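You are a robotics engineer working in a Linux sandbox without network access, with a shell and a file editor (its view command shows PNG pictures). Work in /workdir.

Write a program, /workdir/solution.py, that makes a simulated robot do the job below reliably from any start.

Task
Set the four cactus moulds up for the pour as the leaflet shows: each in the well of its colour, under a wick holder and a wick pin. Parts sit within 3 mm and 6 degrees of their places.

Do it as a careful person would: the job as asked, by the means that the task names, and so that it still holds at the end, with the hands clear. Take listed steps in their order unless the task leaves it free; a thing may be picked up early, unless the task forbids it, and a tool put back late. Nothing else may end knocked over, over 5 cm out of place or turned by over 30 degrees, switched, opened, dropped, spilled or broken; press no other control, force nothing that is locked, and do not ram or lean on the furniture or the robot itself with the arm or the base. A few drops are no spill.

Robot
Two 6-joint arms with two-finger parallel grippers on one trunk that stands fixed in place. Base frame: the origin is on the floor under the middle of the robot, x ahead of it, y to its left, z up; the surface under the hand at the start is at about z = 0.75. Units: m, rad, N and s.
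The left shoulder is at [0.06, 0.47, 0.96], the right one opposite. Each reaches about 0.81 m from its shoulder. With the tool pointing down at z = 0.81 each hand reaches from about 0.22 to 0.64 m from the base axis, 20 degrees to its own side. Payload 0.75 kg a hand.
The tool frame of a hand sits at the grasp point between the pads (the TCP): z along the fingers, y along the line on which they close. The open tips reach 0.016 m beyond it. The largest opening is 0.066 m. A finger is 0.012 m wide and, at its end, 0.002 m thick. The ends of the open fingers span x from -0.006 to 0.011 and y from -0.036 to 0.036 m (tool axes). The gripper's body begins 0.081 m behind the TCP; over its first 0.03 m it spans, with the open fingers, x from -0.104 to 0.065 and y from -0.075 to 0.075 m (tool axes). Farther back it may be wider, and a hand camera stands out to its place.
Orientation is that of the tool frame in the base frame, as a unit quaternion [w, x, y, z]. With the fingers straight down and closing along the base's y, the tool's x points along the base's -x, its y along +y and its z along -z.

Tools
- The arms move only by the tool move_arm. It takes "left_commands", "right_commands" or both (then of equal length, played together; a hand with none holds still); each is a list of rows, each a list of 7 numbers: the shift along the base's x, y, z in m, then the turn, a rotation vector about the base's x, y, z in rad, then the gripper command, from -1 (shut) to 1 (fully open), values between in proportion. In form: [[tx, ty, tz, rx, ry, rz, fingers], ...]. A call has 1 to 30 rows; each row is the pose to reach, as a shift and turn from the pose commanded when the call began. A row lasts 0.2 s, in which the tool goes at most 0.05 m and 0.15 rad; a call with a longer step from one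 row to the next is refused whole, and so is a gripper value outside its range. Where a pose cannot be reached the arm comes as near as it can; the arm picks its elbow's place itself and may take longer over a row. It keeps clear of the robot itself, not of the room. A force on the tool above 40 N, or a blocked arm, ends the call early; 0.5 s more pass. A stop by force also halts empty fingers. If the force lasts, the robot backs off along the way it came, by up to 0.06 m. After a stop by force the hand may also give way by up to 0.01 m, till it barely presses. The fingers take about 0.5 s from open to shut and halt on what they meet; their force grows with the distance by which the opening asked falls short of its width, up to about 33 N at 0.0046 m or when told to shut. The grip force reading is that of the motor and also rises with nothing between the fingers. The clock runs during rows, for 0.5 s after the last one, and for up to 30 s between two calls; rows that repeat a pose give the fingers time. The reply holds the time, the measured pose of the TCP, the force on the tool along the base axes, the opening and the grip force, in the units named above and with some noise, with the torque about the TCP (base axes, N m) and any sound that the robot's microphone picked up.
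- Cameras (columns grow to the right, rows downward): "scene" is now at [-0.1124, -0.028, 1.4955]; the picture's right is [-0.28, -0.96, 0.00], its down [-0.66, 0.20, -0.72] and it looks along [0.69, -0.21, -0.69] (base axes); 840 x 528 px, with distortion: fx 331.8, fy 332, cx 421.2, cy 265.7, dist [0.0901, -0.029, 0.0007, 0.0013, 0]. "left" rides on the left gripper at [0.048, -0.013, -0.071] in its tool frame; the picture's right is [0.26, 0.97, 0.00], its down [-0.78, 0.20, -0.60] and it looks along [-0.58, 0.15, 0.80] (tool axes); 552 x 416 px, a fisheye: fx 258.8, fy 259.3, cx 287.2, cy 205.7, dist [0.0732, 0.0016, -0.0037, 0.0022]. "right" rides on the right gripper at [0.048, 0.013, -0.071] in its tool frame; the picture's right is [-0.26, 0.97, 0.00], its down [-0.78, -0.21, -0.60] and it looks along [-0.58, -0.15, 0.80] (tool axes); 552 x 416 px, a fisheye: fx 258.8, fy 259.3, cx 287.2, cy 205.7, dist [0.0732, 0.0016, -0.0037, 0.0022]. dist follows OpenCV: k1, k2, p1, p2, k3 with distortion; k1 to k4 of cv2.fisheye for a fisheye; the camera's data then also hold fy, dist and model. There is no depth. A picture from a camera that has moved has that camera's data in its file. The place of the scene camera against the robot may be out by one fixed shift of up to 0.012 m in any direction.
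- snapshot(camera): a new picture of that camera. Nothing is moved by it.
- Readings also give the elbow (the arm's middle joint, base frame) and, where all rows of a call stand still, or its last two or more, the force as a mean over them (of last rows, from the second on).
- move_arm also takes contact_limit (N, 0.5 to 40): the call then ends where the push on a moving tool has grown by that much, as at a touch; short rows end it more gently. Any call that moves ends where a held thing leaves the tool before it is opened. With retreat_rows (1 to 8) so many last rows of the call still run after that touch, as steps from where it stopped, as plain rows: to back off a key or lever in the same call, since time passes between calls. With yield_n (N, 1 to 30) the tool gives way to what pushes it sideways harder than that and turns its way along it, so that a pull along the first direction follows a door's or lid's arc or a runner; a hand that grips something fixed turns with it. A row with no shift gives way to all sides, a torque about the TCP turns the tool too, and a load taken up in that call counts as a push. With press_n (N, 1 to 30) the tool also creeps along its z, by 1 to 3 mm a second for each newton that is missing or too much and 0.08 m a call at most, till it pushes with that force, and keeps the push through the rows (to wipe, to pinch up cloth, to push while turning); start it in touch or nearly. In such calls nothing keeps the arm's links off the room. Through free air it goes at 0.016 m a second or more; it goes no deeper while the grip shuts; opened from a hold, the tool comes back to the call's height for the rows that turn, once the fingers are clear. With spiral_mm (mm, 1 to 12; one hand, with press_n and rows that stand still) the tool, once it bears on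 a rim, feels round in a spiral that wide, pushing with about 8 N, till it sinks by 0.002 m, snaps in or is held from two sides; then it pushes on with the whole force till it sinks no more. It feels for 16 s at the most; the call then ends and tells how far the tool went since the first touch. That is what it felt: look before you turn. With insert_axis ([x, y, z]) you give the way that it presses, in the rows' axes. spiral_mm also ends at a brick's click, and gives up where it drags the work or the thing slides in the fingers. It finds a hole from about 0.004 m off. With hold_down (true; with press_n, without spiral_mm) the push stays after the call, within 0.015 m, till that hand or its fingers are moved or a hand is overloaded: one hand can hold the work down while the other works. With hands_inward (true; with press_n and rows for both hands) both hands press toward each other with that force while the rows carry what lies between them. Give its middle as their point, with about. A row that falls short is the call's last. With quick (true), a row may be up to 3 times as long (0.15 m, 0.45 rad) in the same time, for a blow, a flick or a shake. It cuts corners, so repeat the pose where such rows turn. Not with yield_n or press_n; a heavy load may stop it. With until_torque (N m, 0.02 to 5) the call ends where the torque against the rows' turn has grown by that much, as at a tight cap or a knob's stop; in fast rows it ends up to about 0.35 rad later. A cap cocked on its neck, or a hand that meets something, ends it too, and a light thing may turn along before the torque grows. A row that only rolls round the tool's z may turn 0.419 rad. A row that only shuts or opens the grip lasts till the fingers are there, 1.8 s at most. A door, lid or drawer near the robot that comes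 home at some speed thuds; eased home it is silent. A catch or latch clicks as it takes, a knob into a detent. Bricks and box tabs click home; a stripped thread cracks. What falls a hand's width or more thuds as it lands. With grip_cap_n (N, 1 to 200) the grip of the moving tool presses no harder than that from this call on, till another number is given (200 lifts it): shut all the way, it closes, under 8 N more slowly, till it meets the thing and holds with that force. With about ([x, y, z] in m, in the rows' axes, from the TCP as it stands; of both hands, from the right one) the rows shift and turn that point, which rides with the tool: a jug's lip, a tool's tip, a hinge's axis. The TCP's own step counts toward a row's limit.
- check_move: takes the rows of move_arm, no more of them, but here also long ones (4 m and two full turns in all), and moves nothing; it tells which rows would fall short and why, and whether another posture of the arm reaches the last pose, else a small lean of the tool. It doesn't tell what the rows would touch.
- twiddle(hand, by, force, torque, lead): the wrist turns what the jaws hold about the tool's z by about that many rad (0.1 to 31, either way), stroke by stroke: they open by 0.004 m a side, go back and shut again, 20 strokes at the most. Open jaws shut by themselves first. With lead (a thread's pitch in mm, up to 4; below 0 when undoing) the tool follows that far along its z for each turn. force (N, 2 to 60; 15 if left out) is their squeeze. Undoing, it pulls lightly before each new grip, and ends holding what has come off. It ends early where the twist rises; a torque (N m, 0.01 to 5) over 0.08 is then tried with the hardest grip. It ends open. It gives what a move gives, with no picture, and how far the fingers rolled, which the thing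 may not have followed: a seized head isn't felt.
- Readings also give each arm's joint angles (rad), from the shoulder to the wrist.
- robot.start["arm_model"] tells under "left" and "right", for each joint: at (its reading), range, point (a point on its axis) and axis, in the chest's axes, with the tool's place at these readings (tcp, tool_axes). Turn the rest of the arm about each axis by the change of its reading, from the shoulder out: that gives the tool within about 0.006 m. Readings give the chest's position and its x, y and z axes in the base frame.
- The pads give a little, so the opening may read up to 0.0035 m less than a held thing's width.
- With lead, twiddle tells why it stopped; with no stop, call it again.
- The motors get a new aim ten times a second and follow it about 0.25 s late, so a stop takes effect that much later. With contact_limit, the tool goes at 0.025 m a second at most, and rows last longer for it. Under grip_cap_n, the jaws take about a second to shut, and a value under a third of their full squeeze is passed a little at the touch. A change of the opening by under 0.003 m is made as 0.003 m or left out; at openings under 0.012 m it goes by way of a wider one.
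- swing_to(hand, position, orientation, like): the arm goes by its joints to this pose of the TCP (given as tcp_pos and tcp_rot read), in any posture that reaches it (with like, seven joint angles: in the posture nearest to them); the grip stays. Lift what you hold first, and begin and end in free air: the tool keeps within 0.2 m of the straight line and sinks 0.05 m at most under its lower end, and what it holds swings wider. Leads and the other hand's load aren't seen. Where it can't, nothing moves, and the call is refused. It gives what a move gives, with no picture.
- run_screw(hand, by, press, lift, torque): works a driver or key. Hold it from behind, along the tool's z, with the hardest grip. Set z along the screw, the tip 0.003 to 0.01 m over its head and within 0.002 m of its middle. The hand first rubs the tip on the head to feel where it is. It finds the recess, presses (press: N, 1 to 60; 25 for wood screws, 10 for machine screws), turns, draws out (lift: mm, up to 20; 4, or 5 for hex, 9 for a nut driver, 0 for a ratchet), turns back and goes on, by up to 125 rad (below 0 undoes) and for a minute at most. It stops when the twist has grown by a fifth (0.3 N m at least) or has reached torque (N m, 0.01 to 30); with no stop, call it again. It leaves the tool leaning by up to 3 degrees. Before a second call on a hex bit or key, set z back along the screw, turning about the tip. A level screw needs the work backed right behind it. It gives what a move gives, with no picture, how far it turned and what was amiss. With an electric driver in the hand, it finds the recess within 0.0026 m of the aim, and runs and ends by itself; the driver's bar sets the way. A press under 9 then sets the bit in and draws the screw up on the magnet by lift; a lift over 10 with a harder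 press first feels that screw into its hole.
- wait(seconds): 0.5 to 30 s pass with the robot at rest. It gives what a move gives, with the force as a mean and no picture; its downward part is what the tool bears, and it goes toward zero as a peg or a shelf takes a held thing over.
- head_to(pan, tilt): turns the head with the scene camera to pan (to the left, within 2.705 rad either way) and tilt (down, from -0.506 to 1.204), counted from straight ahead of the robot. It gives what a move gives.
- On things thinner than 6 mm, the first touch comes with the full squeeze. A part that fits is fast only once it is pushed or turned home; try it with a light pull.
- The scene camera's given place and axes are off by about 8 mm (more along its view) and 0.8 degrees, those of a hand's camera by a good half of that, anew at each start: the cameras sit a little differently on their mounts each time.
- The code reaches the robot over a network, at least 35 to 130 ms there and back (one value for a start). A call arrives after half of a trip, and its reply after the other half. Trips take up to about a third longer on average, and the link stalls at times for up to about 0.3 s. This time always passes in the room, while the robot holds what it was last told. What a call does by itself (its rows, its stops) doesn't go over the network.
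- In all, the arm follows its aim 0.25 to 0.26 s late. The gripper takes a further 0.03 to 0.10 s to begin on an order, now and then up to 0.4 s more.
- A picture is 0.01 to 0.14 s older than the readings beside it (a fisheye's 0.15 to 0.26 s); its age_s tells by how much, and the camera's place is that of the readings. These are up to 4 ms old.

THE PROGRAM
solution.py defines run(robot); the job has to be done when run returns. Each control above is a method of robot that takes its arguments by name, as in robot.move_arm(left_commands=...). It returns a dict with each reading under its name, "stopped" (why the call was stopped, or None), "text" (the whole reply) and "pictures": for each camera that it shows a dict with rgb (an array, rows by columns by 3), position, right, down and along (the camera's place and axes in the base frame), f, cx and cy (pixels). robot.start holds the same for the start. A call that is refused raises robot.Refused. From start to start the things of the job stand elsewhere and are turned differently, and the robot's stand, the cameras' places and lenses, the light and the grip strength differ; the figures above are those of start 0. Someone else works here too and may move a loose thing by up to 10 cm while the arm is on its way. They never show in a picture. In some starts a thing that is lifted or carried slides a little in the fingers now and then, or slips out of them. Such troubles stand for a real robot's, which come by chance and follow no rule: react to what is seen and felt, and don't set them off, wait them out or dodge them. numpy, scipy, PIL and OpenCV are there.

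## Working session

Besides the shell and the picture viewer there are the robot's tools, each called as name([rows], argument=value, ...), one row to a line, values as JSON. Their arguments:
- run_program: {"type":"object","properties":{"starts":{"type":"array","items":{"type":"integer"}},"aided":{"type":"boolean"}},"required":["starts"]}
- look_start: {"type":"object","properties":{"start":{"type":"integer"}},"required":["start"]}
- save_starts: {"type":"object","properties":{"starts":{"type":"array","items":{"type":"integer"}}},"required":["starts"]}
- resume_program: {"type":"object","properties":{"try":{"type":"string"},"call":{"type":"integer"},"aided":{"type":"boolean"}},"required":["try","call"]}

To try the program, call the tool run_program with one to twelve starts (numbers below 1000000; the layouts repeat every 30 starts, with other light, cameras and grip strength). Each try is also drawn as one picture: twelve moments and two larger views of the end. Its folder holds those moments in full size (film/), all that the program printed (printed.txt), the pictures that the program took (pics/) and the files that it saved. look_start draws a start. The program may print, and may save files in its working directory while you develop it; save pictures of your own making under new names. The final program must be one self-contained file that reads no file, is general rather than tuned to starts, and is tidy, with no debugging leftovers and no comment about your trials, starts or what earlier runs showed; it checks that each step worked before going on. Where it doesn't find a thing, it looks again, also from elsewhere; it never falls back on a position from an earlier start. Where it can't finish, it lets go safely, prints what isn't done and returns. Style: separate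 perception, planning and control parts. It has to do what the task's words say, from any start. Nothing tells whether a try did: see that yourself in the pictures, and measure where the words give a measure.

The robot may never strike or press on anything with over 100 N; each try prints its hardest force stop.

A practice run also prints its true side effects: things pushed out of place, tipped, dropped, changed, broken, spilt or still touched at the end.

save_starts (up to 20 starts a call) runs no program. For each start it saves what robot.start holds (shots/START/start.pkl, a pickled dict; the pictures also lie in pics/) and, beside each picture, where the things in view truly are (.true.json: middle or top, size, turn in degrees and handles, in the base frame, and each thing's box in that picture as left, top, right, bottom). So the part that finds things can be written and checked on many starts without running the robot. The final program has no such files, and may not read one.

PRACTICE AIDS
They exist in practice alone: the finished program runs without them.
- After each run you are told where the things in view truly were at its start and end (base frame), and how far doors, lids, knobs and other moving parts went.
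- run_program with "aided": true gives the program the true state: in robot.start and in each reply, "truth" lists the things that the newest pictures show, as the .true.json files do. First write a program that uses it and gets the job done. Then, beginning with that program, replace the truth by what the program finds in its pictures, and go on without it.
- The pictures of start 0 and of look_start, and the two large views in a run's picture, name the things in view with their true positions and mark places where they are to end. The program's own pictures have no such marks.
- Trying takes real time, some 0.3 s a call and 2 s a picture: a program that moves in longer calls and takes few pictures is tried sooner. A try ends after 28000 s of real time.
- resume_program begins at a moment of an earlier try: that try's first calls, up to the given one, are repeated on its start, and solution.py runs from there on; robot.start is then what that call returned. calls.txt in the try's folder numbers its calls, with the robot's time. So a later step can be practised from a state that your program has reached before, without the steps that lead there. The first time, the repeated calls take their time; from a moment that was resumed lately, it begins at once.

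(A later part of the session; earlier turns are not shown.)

```bash
cd /workdir; ls; ls dev src runs; wc -l src/*; cat dev/build.sh
```

```text
dev
pics
runs
shots
solution.py
src
start0
v
dev:
an.py
base.py
bl.py
build.sh
cal0.py
cal1.pkl
cal1.py
cal2.pkl
cal2.py
ctl_an.py
ctl_an2.py
drops.py
ed.py
edges.py
err1.py
err2.py
exp_ctl.py
exp_sk.py
exp_sk2.py
exp_st.py
fing.pkl
fing0.py
fing1.pkl
fing1.py
fr1.py
fr2.py
fr3.py
fr4.py
hold2.py
hold3.py
hook.py
hz.py
joint.py
kin.py
lib.py
mb1.py
mont.py
mp0.py
mp1.py
mp2.py
multi.py
pc.py
pin1.py
pin2.py
pin3.py
plate.py
plot.py
rawp.py
rect0.py
reload.py
sk_an.py
sk_an2.py
src_old
st_an.py
st_an2.py
t0.py
t1.py
t2.py
t3.py
t4.py
t5.py
vis.py
x1.py
x2.py
x3.py
zoom.py

runs:
003_start26
004_start0
005_start0
006_start0
006_start1
006_start3
007_start0
007_start3
008_start0
009_start0
010_start0
011_start3
012_start17
012_start3
013_start17
014_start17
014_start27
015_start28
016_start27
016_start28
017_start0
017_start1
017_start10
017_start3
017_start4
017_start6
018_start35
018_start36
018_start37
018_start47
019_start101
019_start112
020_start112
021_start35
021_start37
021_start47

src:
00_geometry.py
10_shapes.py
20_fitting.py
30_locating.py
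35_eyes.py
40_kinematics.py
45_planning.py
50_control.py
60_job.py
   105 src/00_geometry.py
   316 src/10_shapes.py
   326 src/20_fitting.py
   397 src/30_locating.py
   167 src/35_eyes.py
    66 src/40_kinematics.py
   192 src/45_planning.py
   153 src/50_control.py
   368 src/60_job.py
  2090 total
#!/bin/bash
cd /workdir; cat src/*.py "$@" > solution.py; python3 -c "import ast;ast.parse(open('solution.py').read())"; wc -l solution.py
```

```bash
cd /workdir; cat src/00_geometry* src/10_shapes*
```

```text
"""Sets four cactus moulds up for the pour: mould, wick holder and wick pin at each well.

Parts of the file:
  geometry    poses and rotations
  shapes      what the kit and the fingers look like
  perception  cameras, fitting shapes to pictures, finding things
  planning    the arm's kinematics, choice of hand and grasp
  control     moving a soft arm exactly
  the job     pick, place, check, and what to do after a mishap

A pose is a 4x4 matrix.  A small change of a pose is [turn, shift] in its own axes.
Lengths are in metres and angles in radians.
"""
from collections import Counter, namedtuple
from itertools import product

import cv2
import numpy as np
from scipy.linalg import block_diag
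from scipy.spatial import ConvexHull
from scipy.spatial.transform import Rotation

# ============================================================================ geometry

MM = 1e-3
DEG = np.pi / 180
X, Y, Z = np.eye(3)


def turn(vector):
    """The rotation matrix of a rotation vector."""
    return cv2.Rodrigues(np.asarray(vector, float))[0]


def turn_vector(matrix):
    return Rotation.from_matrix(matrix).as_rotvec()


def pose(rotation=None, position=(0, 0, 0)):
    T = np.eye(4)
    T[:3, 3] = position
    if rotation is not None:
        T[:3, :3] = rotation
    return T


def inverse(T):
    return pose(T[:3, :3].T, -T[:3, :3].T @ T[:3, 3])


def transform(T, points):
    return np.asarray(points) @ T[:3, :3].T + T[:3, 3]


def nudged(T, change):
    return T @ pose(turn(change[:3]), change[3:])


def change_between(A, B):
    """The change that takes pose A to pose B."""
    D = inverse(A) @ B
    return np.r_[turn_vector(D[:3, :3]), D[:3, 3]]


def shifted(T, shift):
    """The pose T moved along the axes of the frame it is given in."""
    return pose(T[:3, :3], T[:3, 3] + shift)


def adjoint(T):
    """Takes a change given in the axes of T to the frame that T is given in."""
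    R = T[:3, :3]
    return np.block([[R, np.zeros((3, 3))], [np.cross(T[:3, 3], R.T).T, R]])


def reframed(doubt, T):
    """A covariance given in the axes of T, in the frame that T is given in."""
    return adjoint(T) @ doubt @ adjoint(T).T


def unit(v):
    return v / np.maximum(np.linalg.norm(v, axis=-1, keepdims=True), 1e-12)


def angle_between(a, b):
    return float(np.arccos(np.clip(unit(a) @ unit(b), -1, 1)))


def heading(direction):
    return float(np.arctan2(direction[1], direction[0]))


def towards(direction):
    """The least rotation that takes z to this direction."""
    return turn(unit(np.cross(Z, direction) + 1e-9 * X) * angle_between(Z, direction))


def spin(angle):
    return pose(turn(Z * angle))


def spread(turns, shifts):
    """A covariance of a pose from standard deviations in degrees and millimetres."""
    return np.diag(np.r_[np.broadcast_to(turns, 3) * DEG, np.broadcast_to(shifts, 3) * MM] ** 2)


# ============================================================================== shapes
# A shape has its origin in the middle of its foot, with z up.  It gives
#   edges(eye)  the edges that show from a viewpoint
#   solids      convex bodies that hide what lies behind them
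#   pieces      the corners of convex bodies that a hand must keep clear of
#   points      points on its outline, to search for it by

COLOURS = ("purple", "yellow", "blue", "pink")
RGB = {
    "wood": (170, 115, 75), "wood side": (85, 55, 32), "post": (225, 170, 115),
    "post side": (135, 88, 48), "brass": (170, 100, 25), "board": (140, 138, 138),
    "border": (215, 180, 130), "white": (208, 198, 188), "white side": (125, 118, 108),
    "holder": (225, 172, 100), "hole": (95, 58, 35), "black": (45, 40, 42),
    "purple ring": (170, 120, 190), "yellow ring": (228, 198, 92),
    "blue ring": (155, 185, 220), "pink ring": (245, 162, 178),
    "purple": (135, 88, 165), "yellow": (205, 172, 48), "blue": (85, 135, 178), "pink": (205, 105, 135),
}
GROUNDS = ("board", "wood", "white")
DARK_FLOOR = 15.0           # added to a pixel's value before it is used in a ratio

# point, tangent, outward direction, expected colour step outward (zero: any), weight in a fit, and how sure it is to show
Edges = namedtuple("Edges", "point tangent outward step weight sure")


def log_colour(name):
    return np.log(np.array(RGB[name]) + DARK_FLOOR)


def colour_step(inner, outer):
    return log_colour(outer) - log_colour(inner)


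def hue_step(inner, outer):
    """A colour step without its brightness, which shading makes unreliable."""
    step = colour_step(inner, outer)
    return step - step.mean()


def make_edges(point, tangent, outward, step, weight=1.0):
    shape = np.shape(point)
    return Edges(np.asarray(point), np.broadcast_to(tangent, shape), np.broadcast_to(outward, shape),
                 np.broadcast_to(step, shape), np.broadcast_to(weight, shape[:1]), np.ones(shape[0]))


def join(parts):
    return Edges(*(np.concatenate(column) for column in zip(*parts)))


def select(edges, which):
    return Edges(*(column[which] for column in edges))


def moved_edges(edges, T):
    R = T[:3, :3]
    return edges._replace(point=transform(T, edges.point), tangent=edges.tangent @ R.T, outward=edges.outward @ R.T)


def line(a, b, count, outward, step, weight=1.0):
    a, b = np.array(a, float), np.array(b, float)
    along = (np.arange(count)[:, None] + 0.5) / count
    return make_edges(a + (b - a) * along, unit(b - a), np.array(outward, float), step, weight)


def spokes(count, first=0.0, last=2 * np.pi):
    angle = first + (last - first) * (np.arange(count) + 0.5) / count
    return np.stack([np.cos(angle), np.sin(angle), 0 * angle], 1)


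def circle(centre, radius, count, step, weight=1.0, first=0.0, last=2 * np.pi):
    out = spokes(count, first, last)
    return make_edges(np.array(centre) + radius * out, np.cross(Z, out), out, step, weight)


def rod_sides(foot, radius, low, high, count, eye, step, weight=1.0):
    """The two outlines of an upright rod, as seen from eye."""
    foot = np.array([foot[0], foot[1], 0.0])
    towards = (eye - foot) * [1, 1, 0]
    cosine = radius / max(np.linalg.norm(towards), 1.01 * radius)
    towards = unit(towards)
    parts = []
    for side in (-1, 1):
        out = towards * cosine + side * np.cross(Z, towards) * np.sqrt(1 - cosine ** 2)
        parts.append(line(foot + radius * out + Z * low, foot + radius * out + Z * high, count, out, step, weight))
    return join(parts)


def box_top(centre, half, height, inset, pitch, eye, to_side, to_ground, weight=1.0):
    """The rim of a box's top.  A rim whose side face shows only as a sliver is left out."""
    centre, parts = np.array(centre, float), []
    for axis in (0, 1):
        along, reach = np.eye(3)[1 - axis], half[1 - axis] - inset
        for side in (-1, 1):
            out = side * np.eye(3)[axis]
            middle = centre + out * half[axis]
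            rim = line(middle - along * reach, middle + along * reach, max(2, int(2 * reach / pitch)), out, to_ground, weight)
            sight = eye - rim.point
            side_angle = height * (sight @ out) / np.sum(sight ** 2, 1)
            rim = rim._replace(step=np.where(side_angle[:, None] > 0, to_side, to_ground))
            parts.append(select(rim, (side_angle < 0) | (side_angle > 0.012)))
    return join(parts)


def outline(points, eye, count, step, weight=1.0):
    """The outline of the convex body round these points, as seen from eye."""
    axis = unit(points.mean(0) - eye)
    across = unit(np.cross(axis, np.eye(3)[np.argmin(np.abs(axis))]))
    plane = np.array([across, np.cross(axis, across)])
    flat = (points - eye) @ plane.T / ((points - eye) @ axis)[:, None]
    corner = ConvexHull(flat).vertices
    after = np.roll(corner, -1)
    sides = flat[after] - flat[corner]
    length = np.linalg.norm(sides, axis=1)
    ends = np.cumsum(length)
    at = (np.arange(count) + 0.5) / count * ends[-1]
    k = np.searchsorted(ends, at)
    share = ((at - ends[k]) / length[k] + 1)[:, None]
    first, second = points[corner[k]], points[after[k]]
    outward = unit(sides[k] @ [[0, -1], [1, 0]]) @ plane
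    return make_edges(first + share * (second - first), unit(second - first), outward, step, weight)


def lathe(profile, count=36):
    """Points on a body of revolution with this list of (radius, height)."""
    return np.vstack([radius * spokes(count) + Z * height for radius, height in profile])


def solid(points):
    """The faces (normal, offset) of the convex body round these points."""
    return np.unique(np.round(ConvexHull(points).equations, 7), axis=0)


def filled(corners, counts):
    """A grid of points in a body whose eight corners are listed like those of a box."""
    points = np.reshape(corners, (2, 2, 2, 3))
    for axis, count in enumerate(counts):
        share = np.linspace(0, 1, count)
        points = np.moveaxis(np.tensordot(np.stack([1 - share, share], 1), points, (1, axis)), 0, axis)
    return points.reshape(-1, 3)


def box_corners(centre, half_x, half_y, low, high):
    return np.array([[centre[0] + i * half_x, centre[1] + j * half_y, z]
                     for i in (-1, 1) for j in (-1, 1) for z in (low, high)])


class Stand:
    """The wooden stand: four wells along y, each ringed in its colour, between two posts with pegs."""
    HALF = (53.8 * MM, 164.9 * MM)
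    TOP, WELL_FLOOR, POST_TOP, PEG_TOP = 22.4 * MM, 8 * MM, 49 * MM, 60 * MM
    RING, POST_X, POST_HALF, PEG = (28.13 * MM, 31.8 * MM), 41 * MM, 6.85 * MM, 1.73 * MM
    WELL_Y = dict(zip(COLOURS, (-120 * MM, -40 * MM, 40 * MM, 120 * MM)))
    colour, probe = "wood", 12 * MM

    def __init__(self):
        self.posts = [(side * self.POST_X, y) for y in self.WELL_Y.values() for side in (-1, 1)]
        self.points = box_corners((0, 0), *self.HALF, 0, self.TOP - 0.5 * MM)
        blocks = [self.points] + [box_corners(post, 7 * MM, 7 * MM, 0, self.POST_TOP - 0.3 * MM) for post in self.posts]
        self.solids = [solid(block) for block in blocks]
        self.pieces = blocks + [box_corners(post, self.PEG, self.PEG, 0, self.PEG_TOP) for post in self.posts]

    def edges(self, eye):
        parts = [box_top((0, 0, self.TOP - 0.4 * MM), self.HALF, self.TOP, 8 * MM, 7 * MM, eye,
                         colour_step("wood", "wood side"), hue_step("wood", "board"), 0.4)]
        for colour, y in self.WELL_Y.items():
            step = colour_step("wood", colour + " ring")
            parts.append(circle((0, y, self.TOP), self.RING[0], 40, step))
            parts.append(circle((0, y, self.TOP), self.RING[1], 40, -step))
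        for post in self.posts:
            parts.append(box_top((*post, self.POST_TOP), (self.POST_HALF,) * 2, self.POST_TOP - self.TOP, 1 * MM,
                                 2.9 * MM, eye, colour_step("post", "post side"), colour_step("post", "wood")))
            parts.append(rod_sides(post, self.PEG, self.POST_TOP + 2 * MM, self.PEG_TOP - 3 * MM, 3, eye,
                                   colour_step("brass", "post"), 0.7))
        return join(parts)


class Board:
    """The board under the kit, with its border, the holders' rails and the pins' block.  Its origin is on its face."""
    HALF, BORDER, THICKNESS = (130 * MM, 360 * MM), 3.7 * MM, 9 * MM
    STAND = (60 * MM, 0, 0)
    RAILS = ((25 * MM, -270 * MM), (95 * MM, -270 * MM))
    RAIL_HALF, RAIL_TOP = (3.9 * MM, 75 * MM), 12 * MM
    BLOCK, BLOCK_HALF, BLOCK_TOP = (-70 * MM, -245 * MM), (11.9 * MM, 90 * MM), 47 * MM
    BLOCK_HOLES = np.array([[-70, -170 - 50 * k, 47] for k in range(4)]) * MM

    def __init__(self):
        self.solids = [solid(box_corners(self.BLOCK, *self.BLOCK_HALF, 0, self.BLOCK_TOP - 0.3 * MM))]
        self.pieces = [box_corners((0, 0), *self.HALF, -self.THICKNESS, 0),
                       box_corners(self.BLOCK, *self.BLOCK_HALF, 0, self.BLOCK_TOP)]
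        self.pieces += [box_corners(rail, *self.RAIL_HALF, 0, self.RAIL_TOP) for rail in self.RAILS]

    def edges(self, eye):
        step = colour_step("board", "border")
        inner = np.array(self.HALF) - self.BORDER
        to_side, to_board = colour_step("white", "white side"), colour_step("white", "board")
        parts = []
        for half, sign in ((inner, 1), (self.HALF, -1)):
            for axis in (0, 1):
                along = np.eye(3)[1 - axis] * (half[1 - axis] - 15 * MM)
                for side in (-1, 1):
                    out = side * np.eye(3)[axis]
                    middle = out * half[axis]
                    parts.append(line(middle - along, middle + along, (60, 24)[axis], out, sign * step, 0.7))
        for rail in self.RAILS:
            parts.append(box_top((*rail, self.RAIL_TOP), self.RAIL_HALF, self.RAIL_TOP, 1.5 * MM, 5 * MM, eye,
                                 to_side, to_board, 0.7))
        parts.append(box_top((*self.BLOCK, self.BLOCK_TOP), self.BLOCK_HALF, self.BLOCK_TOP, 3 * MM, 4.5 * MM, eye,
                             to_side, to_board))
        return join(parts)


class Mould:
    """A ribbed barrel with a star-shaped mouth."""
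    WIDTH, HEIGHT = 51 * MM, 40 * MM
    PROFILE = ((24.1 * MM, 0), (25.4 * MM, 7 * MM), (25.35 * MM, 32 * MM), (23.1 * MM, 40 * MM))
    SYMMETRY, STAR = 16, (20 * MM, 14.5 * MM)
    probe, middle = 6 * MM, Z * 20 * MM

    def __init__(self, colour, squash=np.eye(3)):
        self.colour = colour
        self.points = lathe(self.PROFILE) @ squash
        self.solids = [solid(lathe([(23.5 * MM, 2 * MM), (23.5 * MM, 39 * MM)], 12) @ squash)]
        self.pieces = [self.points]
        half = np.pi / self.SYMMETRY
        corners = spokes(2 * self.SYMMETRY, -half / 2, 2 * np.pi - half / 2) * np.tile(self.STAR, self.SYMMETRY)[:, None]
        corners = (corners + Z * self.HEIGHT) @ squash
        self.star = join([line(a + 0.2 * (b - a), a + 0.8 * (b - a), 2, unit(np.cross(b - a, Z)), np.full(3, 0.7))
                          for a, b in zip(corners, np.roll(corners, -1, 0))])

    def squeezed(self, direction, width):
        """This mould as it looks when pressed to that width along that direction."""
        return Mould(self.colour, np.eye(3) - np.outer(direction, direction) * max(1 - width / self.WIDTH, 0))

    def edges(self, eye):
        body = outline(self.points, eye, 70, 0, 0.6)
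        return join([body, self.star]) if unit(eye - Z * self.HEIGHT)[2] > 0.3 else body


class Holder:
    """A flat stick along x with round ends, chamfered edges and three countersunk holes."""
    LENGTH, WIDTH, HEIGHT, CHAMFER, SYMMETRY = 111.8 * MM, 13.8 * MM, 5 * MM, 0.8 * MM, 2
    HOLES = ((-41 * MM, 3.47 * MM), (0.0, 2.95 * MM), (41 * MM, 3.47 * MM))
    colour, probe, middle = "holder", 4 * MM, Z * 2.5 * MM

    def __init__(self):
        self.solids = [solid(box_corners((0, 0), 52 * MM, 6.3 * MM, 0.7 * MM, self.HEIGHT - 0.3 * MM))]
        disc = lathe(((self.WIDTH / 2, 0), (self.WIDTH / 2, self.HEIGHT)), 12)
        self.points = np.vstack([disc + X * x for x in np.linspace(-0.5, 0.5, 15) * (self.LENGTH - self.WIDTH)])
        self.pieces = [self.points]
        top, straight, rim = self.HEIGHT, (self.LENGTH - self.WIDTH) / 2, []
        for side in (-1, 1):
            y, first = side * self.WIDTH / 2, -side * np.pi / 2
            rim.append(line((-straight, y, top), (straight, y, top), 18, side * Y, 0, 0.5))
            rim.append(circle((side * straight, 0, top), self.WIDTH / 2, 8, 0, 0.7, first, first + np.pi))
        self.rim = join(rim)
        self.holes = join([circle((x, 0, top), radius, 16, colour_step("hole", "holder"), 1.3) for x, radius in self.HOLES])

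    def edges(self, eye):
        """The rim is the outline, except where a side shows: there it lies somewhere on the way down to that darker side."""
        rim, chamfer = self.rim, self.CHAMFER
        facing = np.sum(unit(eye - rim.point) * rim.outward, 1)[:, None]
        cases = [facing > 0.25, facing > 0, facing > -0.7]
        inward = np.select(cases, [chamfer / 2, chamfer / 4, 0], chamfer)
        down = np.select(cases, [chamfer / 2, self.HEIGHT / 2, chamfer], 0)
        rim = rim._replace(point=rim.point - inward * rim.outward - down * Z, weight=rim.weight * (1 - 0.4 * cases[1][:, 0]),
                           step=cases[0] * np.array([-0.5, -0.5, -0.4]))
        return join([rim, self.holes])


class Pin:
    """A pointed steel shaft under a black head.  Its origin is the tip."""
    WIDTH, HEIGHT, SHAFT, SYMMETRY = 14 * MM, 60 * MM, 44 * MM, 24
    HEAD = ((5 * MM, SHAFT), (7 * MM, 46 * MM), (7 * MM, 58 * MM), (5.05 * MM, HEIGHT))
    RADIUS, POINT = 1.25 * MM, 4 * MM
    colour, probe, middle = "black", 4 * MM, Z * 52 * MM

    def __init__(self, held=False):
        self.shaft_sure = 1 if held else 0.2        # steel hardly shows on the grey board
        self.points = lathe(self.HEAD, 24)
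        self.solids = [solid(lathe(((6.4 * MM, 45.5 * MM), (6.4 * MM, 58.5 * MM)), 12))]
        self.pieces = [self.points, lathe([(self.RADIUS, z) for z in np.linspace(0, self.SHAFT, 8)], 4)]
        self.cone = lathe(((0.55 * MM, 0), (self.RADIUS, self.POINT), (self.RADIUS, 2 * self.POINT)), 12)

    def edges(self, eye):
        point, low, high = outline(self.cone, eye, 16, 0, 1.2), 1.2 * self.POINT, self.SHAFT - 8 * MM
        count = int(angle_between(eye - Z * low, eye - Z * high) / 0.008) + 2       # the longer it looks, the more it counts
        shaft = join([rod_sides((0, 0), self.RADIUS, low, high, count, eye, 0, 0.7), select(point, point.point[:, 2] < 0.9 * self.POINT)])
        return join([outline(self.points, eye, 28, colour_step("black", "white side")), shaft._replace(sure=shaft.sure * self.shaft_sure)])


class Fingers:
    """The two fingers at some opening, in the tool frame."""
    TIP, TIP_HALF_WIDTH, WIDEST = np.array([2.5, 0, 16]) * MM, 5.5 * MM, 66 * MM
    WEDGE = np.array([[-1.2, 0, 16], [7, 0, 16], [-1.2, 2, 16], [8.4, 2, 16], [-29, 7.7, -60], [27, 8.2, -60],
                      [-25, 35, -60], [23.5, 35, -60]]) * MM
    KNUCKLE = np.array([[x, y, z] for x, z in ((18, -27), (28, -38), (31, -50), (28, -65), (0, -65))
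                        for y in (0.11 * (16 - z), 35)]) * MM

    def __init__(self, width):
        self.width = width
        self.solids = [solid(self.placed(part, side)) for side in (-1, 1) for part in (self.WEDGE, self.KNUCKLE)]

    def placed(self, points, side):
        return (points + Y * self.width / 2) * [1, side, 1]

    def edges(self, eye):
        lines = (((9.06, 3.42, 12.72), (14.09, 14.55, -12.7), 12, (1, 1, 0)),
                 ((4.6, 0, 16), (0.2, 0, 16.05), 5, (0, 0, 1)),
                 ((-2.7, 0.32, 12), (-20.8, 5.37, -37.3), 14, (-1, -1, 0)))
        return join([line(*self.placed(np.array([a, b]) * MM, side), count, np.array(outward) * [1, side, 1],
                          colour_step("black", "board")) for side in (-1, 1) for a, b, count, outward in lines])

    def skin(self):
        """Points all over both fingers."""
        points = np.vstack([filled(self.WEDGE, (12, 3, 4)), self.KNUCKLE])
        return np.vstack([self.placed(points, side) for side in (-1, 1)])
```

```bash
cd /workdir; cat src/20_fitting*
```

```text
# ========================================================================== perception

TABLE = 0.75
BOARD = TABLE + Board.THICKNESS
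HEAD_DOUBT, STILL_DOUBT = spread(0.8, 10), spread(0.1, 1)       # of the head camera, before and after its first fit


class View:
    """One picture, with the lens that took it and the pose that the robot read for it."""

    def __init__(self, picture):
        self.rgb = np.asarray(picture["rgb"])
        self.image = cv2.GaussianBlur(self.rgb.astype(np.float32), (0, 0), 0.7)
        self.size = np.array(self.rgb.shape[1::-1])
        self.focal = np.array([picture["f"], picture.get("fy", picture["f"])])
        self.centre = np.array([picture["cx"], picture["cy"]])
        self.lens = np.r_[np.array(picture.get("dist", ()), float), np.zeros(5)]
        self.fisheye = picture.get("model") == "fisheye"
        self.plain = 0.55 / MM if self.fisheye else 0       # pixels per metre from which on an edge has to show
        axes = np.array([picture["right"], picture["down"], picture["along"]]).T
        self.read = pose(Rotation.from_matrix(axes).as_matrix(), picture["position"])

    def project(self, points):
        """Pixels of points that are given in the camera's frame."""
        k = self.lens
        if self.fisheye:
            r = np.maximum(np.hypot(points[..., 0], points[..., 1]), 1e-12)
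            angle = np.minimum(np.arctan2(r, points[..., 2]), 1.6)
            q = angle ** 2
            flat = points[..., :2] * (angle * (1 + q * (k[0] + q * (k[1] + q * (k[2] + q * k[3])))) / r)[..., None]
        else:
            x, y = np.moveaxis(points[..., :2] / np.maximum(points[..., 2:], 1e-3), -1, 0)
            q = np.minimum(x * x + y * y, 2.5)
            gain = 1 + q * (k[0] + q * (k[1] + q * k[4]))
            flat = np.stack([x * gain + 2 * k[2] * x * y + k[3] * (q + 2 * x * x),
                             y * gain + k[2] * (q + 2 * y * y) + 2 * k[3] * x * y], -1)
        return flat * self.focal + self.centre

    def slopes(self, points):
        """How the pixels of these points move with the points, (n, 2, 3)."""
        here = self.project(points)
        return np.stack([(self.project(points + 1e-5 * axis) - here) / 1e-5 for axis in np.eye(3)], -1)

    def shows(self, pixels, margin=4):
        inside = np.all((pixels > margin) & (pixels < self.size - 1 - margin), -1)
        if self.fisheye:
            inside &= np.linalg.norm(pixels - self.size / 2, axis=-1) < 0.5 * self.size[0]
        return inside

    def sample(self, pixels, image=None):
        """The picture's values at these pixels."""
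        flat = np.asarray(pixels, np.float32).reshape(-1, 2)
        grid = np.resize(flat, (len(flat) // 1024 + 1, 1024, 2))
        values = cv2.remap(self.image if image is None else image, grid, None, cv2.INTER_LINEAR, borderMode=cv2.BORDER_REPLICATE)
        return values.reshape(-1, 3)[:len(flat)].reshape(np.shape(pixels)[:-1] + (3,))


# a picture, its camera's true pose, what rides before that camera, the share of each body's edges that matched,
# and the bodies that should show plainly but don't
Sight = namedtuple("Sight", "view camera riders shares absent", defaults=((), None, ()))


def log_pixels(sight, points):
    """The log colours that a picture has at these points, and whether each point is in the picture."""
    pixels = sight.view.project(transform(inverse(sight.camera), points))
    return np.log(sight.view.sample(pixels) + DARK_FLOOR), sight.view.shows(pixels)


class Body:
    """A shape at a pose; doubt is the covariance of that pose, or None where it counts as known."""

    def __init__(self, shape, at, doubt=None):
        self.shape, self.at, self.doubt = shape, at, doubt


def carried(bodies, T):
    """These bodies, given in the frame T, in the frame that T is given in."""
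    return [Body(body.shape, T @ body.at) for body in bodies]


def hidden(points, eye, bodies):
    """Which points a solid of these bodies hides from eye."""
    result = np.zeros(len(points), bool)
    for body in bodies:
        back = inverse(body.at)
        start = transform(back, points)
        way = transform(back, eye) - start
        for faces in body.shape.solids:
            height, rate = start @ faces[:, :3].T + faces[:, 3], way @ faces[:, :3].T
            crossing = -height / np.where(np.abs(rate) < 1e-12, 1e-12, rate)
            enter = np.where(rate < 0, crossing, 0).max(1)
            leave = np.where(rate >= 0, crossing, 1).min(1)
            result |= np.maximum(enter, 0) < np.minimum(leave, 1)
    return result


def covered(sight, points, bodies):
    """Which points the hand or one of these bodies hides in a picture."""
    everything = list(bodies) + carried(sight.riders, sight.camera)
    return hidden(points.reshape(-1, 3), sight.camera[:3, 3], everything).reshape(points.shape[:-1])


def blockers_in(sight, bodies):
    return carried(bodies, inverse(sight.camera)) + list(sight.riders)


def visible_edges(view, camera, body, others, clearance=1.2 * MM):
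    """The edges of a body, in its own frame, that lie in the picture with nothing before or close beside them."""
    eye = camera[:3, 3]
    edges = body.shape.edges(transform(inverse(body.at), eye))
    edges = select(edges, view.shows(view.project(transform(inverse(camera) @ body.at, edges.point))))
    placed = moved_edges(edges, body.at)
    others = [other for other in others if other is not body]
    beside = np.vstack([placed.point + side * clearance * placed.outward for side in (-1, 1)])
    blocked = hidden(beside, eye, others).reshape(2, -1).any(0)
    if not isinstance(body.shape, Fingers):
        blocked |= hidden(placed.point + 0.3 * MM * placed.outward, eye, [body])
    return select(edges, ~blocked)


def edge_pixels(view, seen):
    """Pixels, outward picture normals and pixel slopes of edges given in the camera's frame."""
    slopes = view.slopes(seen.point)
    tangent = unit(np.einsum("nij,nj->ni", slopes, seen.tangent))
    normal = tangent @ [[0, -1], [1, 0]]
    normal *= np.sign(np.einsum("ni,nij,nj->n", normal, slopes, seen.outward) + 1e-9)[:, None]
    return view.project(seen.point), normal, slopes


def search_edges(view, pixels, normals, steps, reach):
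    """How far along its normal each edge truly lies, in pixels, and whether it was found."""
    offsets = np.arange(-reach - 1.5, reach + 1.51, 0.5)
    across = pixels[:, None] + offsets[:, None] * normals[:, None]
    along = (normals @ [[0, 1], [-1, 0]])[:, None]
    profile = sum(view.sample(across + k * along) for k in (-1, 0, 1)) / 3
    rise = profile[:, 4:] - profile[:, :-4]
    level = (profile[:, 4:] + profile[:, :-4]) / 2 + DARK_FLOOR
    expected = unit(steps)[:, None]
    free = ~steps.any(1)[:, None]

    def strength(gradient):
        match = np.sum(gradient * expected, 2)
        rest = gradient - match[..., None] * expected
        rest = np.linalg.norm(rest - rest.mean(2, keepdims=True), axis=2)
        return np.where(free, np.linalg.norm(gradient, axis=2), match - 0.5 * rest)

    offsets, rows = offsets[2:-2], np.arange(len(pixels))
    score = strength(rise / level)
    peak = (score[:, 1:-1] >= score[:, :-2]) & (score[:, 1:-1] >= score[:, 2:])
    full = np.where(free[:, 0], 0.3, 0.45 * np.linalg.norm(steps, axis=1))[:, None]
    merit = peak * np.minimum(score[:, 1:-1] / full, 1) * np.exp(-0.4 * (offsets[1:-1] / reach) ** 2)
    best = np.argmax(merit, 1) + 1
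    found = peak[rows, best - 1] & (score[rows, best] > np.maximum(0.2 * full[:, 0], 0.04))
    even = rise / level[rows, best][:, None]
    even = np.where(free, np.linalg.norm(even, axis=2), np.sum(even * expected, 2))
    near = np.clip(best[:, None] + [-1, 0, 1], 1, even.shape[1] - 2)
    best = near[rows, np.argmax(even[rows[:, None], near], 1)]
    before, top, after = (even[rows, best + k] for k in (-1, 0, 1))
    fraction = np.clip(0.5 * (before - after) / np.minimum(before - 2 * top + after, -1e-9), -1, 1)
    return offsets[best] + 0.5 * fraction, found


# camera pose and its covariance; per body: pose, covariance, plain edges matched and looked for, and how closely all match
Fit = namedtuple("Fit", "camera doubt bodies")
BodyFit = namedtuple("BodyFit", "at doubt matched sought score")
PIXEL_NOISE = 0.6


def fit(view, camera, doubt, bodies, blockers=(), first=None, reaches=(6, 4, 2.5, 1.5, 1.5)):
    """Adjusts the camera (if doubt is given) and each doubtful body till their edges lie on the picture's.

    The given poses are the prior.  first maps "camera" or a body to another pose to begin from.
    blockers only hide things; they are given in the camera's frame.
    """
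    first = first or {}
    priors = [camera] + [body.at for body in bodies]
    doubts = [doubt] + [body.doubt for body in bodies]
    now = [first.get("camera", camera)] + [first.get(body, body.at) for body in bodies]
    free = [k for k, d in enumerate(doubts) if d is not None]
    place = {k: slice(6 * i, 6 * i + 6) for i, k in enumerate(free)}
    stiffness = np.zeros((6 * len(free),) * 2)
    for k in free:
        stiffness[place[k], place[k]] = np.linalg.inv(doubts[k])

    for round_, reach in enumerate(reaches):
        if round_ % 2 == 0:
            placed = [Body(body.shape, at) for body, at in zip(bodies, now[1:])]
            edges = [visible_edges(view, now[0], body, placed + carried(blockers, now[0])) for body in placed]
        owner = np.repeat(np.arange(1, len(now)), [len(e.point) for e in edges])
        if not len(owner):
            return Fit(now[0], doubt, [BodyFit(body.at, body.doubt, 0, 0, 0) for body in bodies])
        relative = [inverse(now[0]) @ at for at in now]
        seen = join([moved_edges(e, T) for e, T in zip(edges, relative[1:])])
        pixels, normals, slopes = edge_pixels(view, seen)
        offset, found = search_edges(view, pixels, normals, seen.step, reach)
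        pull = np.einsum("ni,nij->nj", normals, slopes)
        lever = np.hstack([np.cross(seen.point, pull), pull])
        jacobian = np.zeros((len(owner), len(stiffness)))
        for k in free:
            if k == 0:
                jacobian[:, place[k]] = -lever
            else:
                jacobian[owner == k, place[k]] = lever[owner == k] @ adjoint(relative[k])
        strayed = np.concatenate([change_between(priors[k], now[k]) for k in free] + [[]])
        change = np.zeros(len(stiffness))
        for scale in (0.8 * reach, 0.5 * reach, 0.3 * reach, 0.3 * reach):
            weight = found * seen.weight ** 2 / (1 + ((offset - jacobian @ change) / scale) ** 2) ** 2 / PIXEL_NOISE ** 2
            information = jacobian.T @ (jacobian * weight[:, None]) + stiffness
            change = np.linalg.solve(information, jacobian.T @ (weight * offset) - stiffness @ strayed)
        for k in free:
            now[k] = nudged(now[k], change[place[k]])

    miss = np.where(found, np.abs(offset - jacobian @ change), np.inf)
    score = seen.weight * (np.exp(-0.5 * (miss / PIXEL_NOISE) ** 2) - 0.35)
    judged = owner * (np.abs(np.sum(pull * seen.outward, 1)) >= view.plain)
    covariance = np.linalg.inv(information)
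    after = [covariance[place[k], place[k]] if k in place else None for k in range(len(now))]
    return Fit(now[0], after[0], [BodyFit(now[k], after[k], seen.sure[(judged == k) & (miss < 1)].sum(), seen.sure[judged == k].sum(),
                                          score[owner == k].sum()) for k in range(1, len(now))])


def rough_changes(view, seen, to_camera, doubt, count=3, limit=76):
    """Likely changes of a pose whose doubt is too wide for fit, best first.

    seen are the edges in the camera's frame; to_camera takes a change of that pose to their motion in this frame.
    """
    if len(seen.point) < 8:
        return [np.zeros(6)]
    rng = np.random.default_rng(0)
    seen = select(seen, rng.permutation(len(seen.point))[:220])
    pixels, normals, slopes = edge_pixels(view, seen)
    motion = np.concatenate([np.cross(seen.point[:, None], slopes), slopes], 2) @ to_camera
    radius = int(np.clip(3 * np.sqrt(np.einsum("nij,jk,nik->n", motion, doubt, motion).max()), 12, limit) / 2)
    logs = np.log(cv2.GaussianBlur(view.image, (0, 0), 0.8) + DARK_FLOOR)
    rises = np.concatenate(np.gradient(logs, axis=(1, 0)), 2)
    rises = np.pad(rises, ((2 * radius + 2,) * 2, (2 * radius + 2,) * 2, (0, 0)))
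    maps = np.empty((len(pixels), 2 * radius + 1, 2 * radius + 1), np.float32)
    for k, (u, v) in enumerate(np.round(pixels).astype(int) + 2):
        patch = rises[v:v + 4 * radius + 1, u:u + 4 * radius + 1]
        step = seen.step[k] if seen.step[k].any() else np.full(3, 0.3)
        match = patch @ np.outer(normals[k], step / (0.2 * step @ step)).astype(np.float32).ravel()
        match = np.clip(match if seen.step[k].any() else np.abs(match), 0, 1)
        near = 0.5 * cv2.dilate(match, np.ones((3, 3))) + 0.5 * cv2.dilate(match, np.ones((7, 7)))
        maps[k] = near[::2, ::2]
    stiffness = np.linalg.inv(doubt)
    moves = (motion / 2).reshape(-1, 6).T.astype(np.float32)

    def merit(changes):
        cell = np.clip(changes.astype(np.float32) @ moves + (radius + 0.5), 0, 2 * radius).astype(np.int32)
        support = maps[np.arange(len(maps)), cell[:, 1::2], cell[:, ::2]].mean(1)
        return support - 0.004 * np.sum((changes @ stiffness) * changes, 1)

    metric = np.einsum("nij,nik->jk", motion, motion) / len(motion)

    def best_few(changes, keep, apart):
        order = changes[np.argsort(-merit(changes))[:600]]
        kept = []
        while len(order) and len(kept) < keep:
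            kept.append(order[0])
            gap = order - order[0]
            order = order[np.sum((gap @ metric) * gap, 1) > apart ** 2]
        return np.array(kept)

    changes = rng.standard_normal((12000, 6)) @ np.linalg.cholesky(doubt).T * 1.2
    for keep, pixels_off in ((40, 4.0), (20, 2.5), (10, 1.2)):
        kept = best_few(changes, keep, pixels_off)
        jitter = np.linalg.cholesky(np.linalg.inv(metric / pixels_off ** 2 + 2 * stiffness))
        changes = np.vstack([kept, np.repeat(kept, 100, 0) + rng.standard_normal((100 * len(kept), 6)) @ jitter.T * 0.7])
    return list(best_few(changes, count, 4.0))


def share_matched(fits):
    return sum(f.matched for f in fits) / max(sum(f.sought for f in fits), 1)


def locate_camera(view, camera, doubt, bodies, blockers=()):
    """Fits a camera whose pose may be well off, trying the likely rough poses in turn."""
    everything = list(bodies) + carried(blockers, camera)
    seen = join([moved_edges(visible_edges(view, camera, body, everything), inverse(camera) @ body.at) for body in bodies])
    best = None
    for change in rough_changes(view, seen, -np.eye(6), doubt):
        result = fit(view, camera, doubt, bodies, blockers, {"camera": nudged(camera, change)})
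        if best is None or sum(f.matched for f in result.bodies) > sum(f.matched for f in best.bodies):
            best = result
        if share_matched(best.bodies) > 0.7:
            break
    return best


def locate_swung(view, camera, body, pivot, blockers):
    """Fits a body that may have swung far about the y axis of the pivot frame, which is given in its own."""
    def fitted(angle):
        at = body.at @ pivot @ pose(turn(Y * angle)) @ inverse(pivot)
        doubt = reframed(spread([0.15, 1.2, 0.15], [1, 0.08, 1]), pivot)
        return fit(view, camera, None, [Body(body.shape, at, doubt)], blockers, None, (2.5, 1.5, 1.5)).bodies[0]

    return max((fitted(angle) for angle in np.arange(-24, 25, 2) * DEG), key=lambda result: result.score)


def locate_body(view, camera, body, blockers=()):
    """Fits one body whose pose may be well off, from a known camera pose."""
    def fitted(change):
        return fit(view, camera, None, [body], blockers, {body: nudged(body.at, change)}, (4, 3, 2, 1.5, 1.5)).bodies[0]

    best = fitted(np.zeros(6))
    if share_matched([best]) > 0.75:
        return best
    relative = inverse(camera) @ body.at
    seen = moved_edges(visible_edges(view, camera, body, carried(blockers, camera)), relative)
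    return max([best] + [fitted(change) for change in rough_changes(view, seen, adjoint(relative), body.doubt)],
               key=lambda result: result.matched)


def locate_in_all(sights, body, others):
    """Fits one body to one picture after the other; the fit counts the edges of all, and each has to bear it out."""
    for sight in sights:
        result = locate_body(sight.view, sight.camera, body, blockers_in(sight, others))
        body = Body(body.shape, result.at, result.doubt + reframed(spread(1, 0.7), pose(None, body.shape.middle)))
    if len(sights) == 1:
        return result
    body.doubt = reframed(spread(0.3, 0.4), pose(None, body.shape.middle))
    fits = [fit(sight.view, sight.camera, None, [body], blockers_in(sight, others), None, (1.5, 1.5)).bodies[0] for sight in sights]
    borne_out = all(one.matched >= 0.35 * one.sought - 3 for one in fits)
    return BodyFit(result.at, result.doubt, borne_out * sum(one.matched for one in fits), sum(one.sought for one in fits),
                   sum(one.score for one in fits))
```

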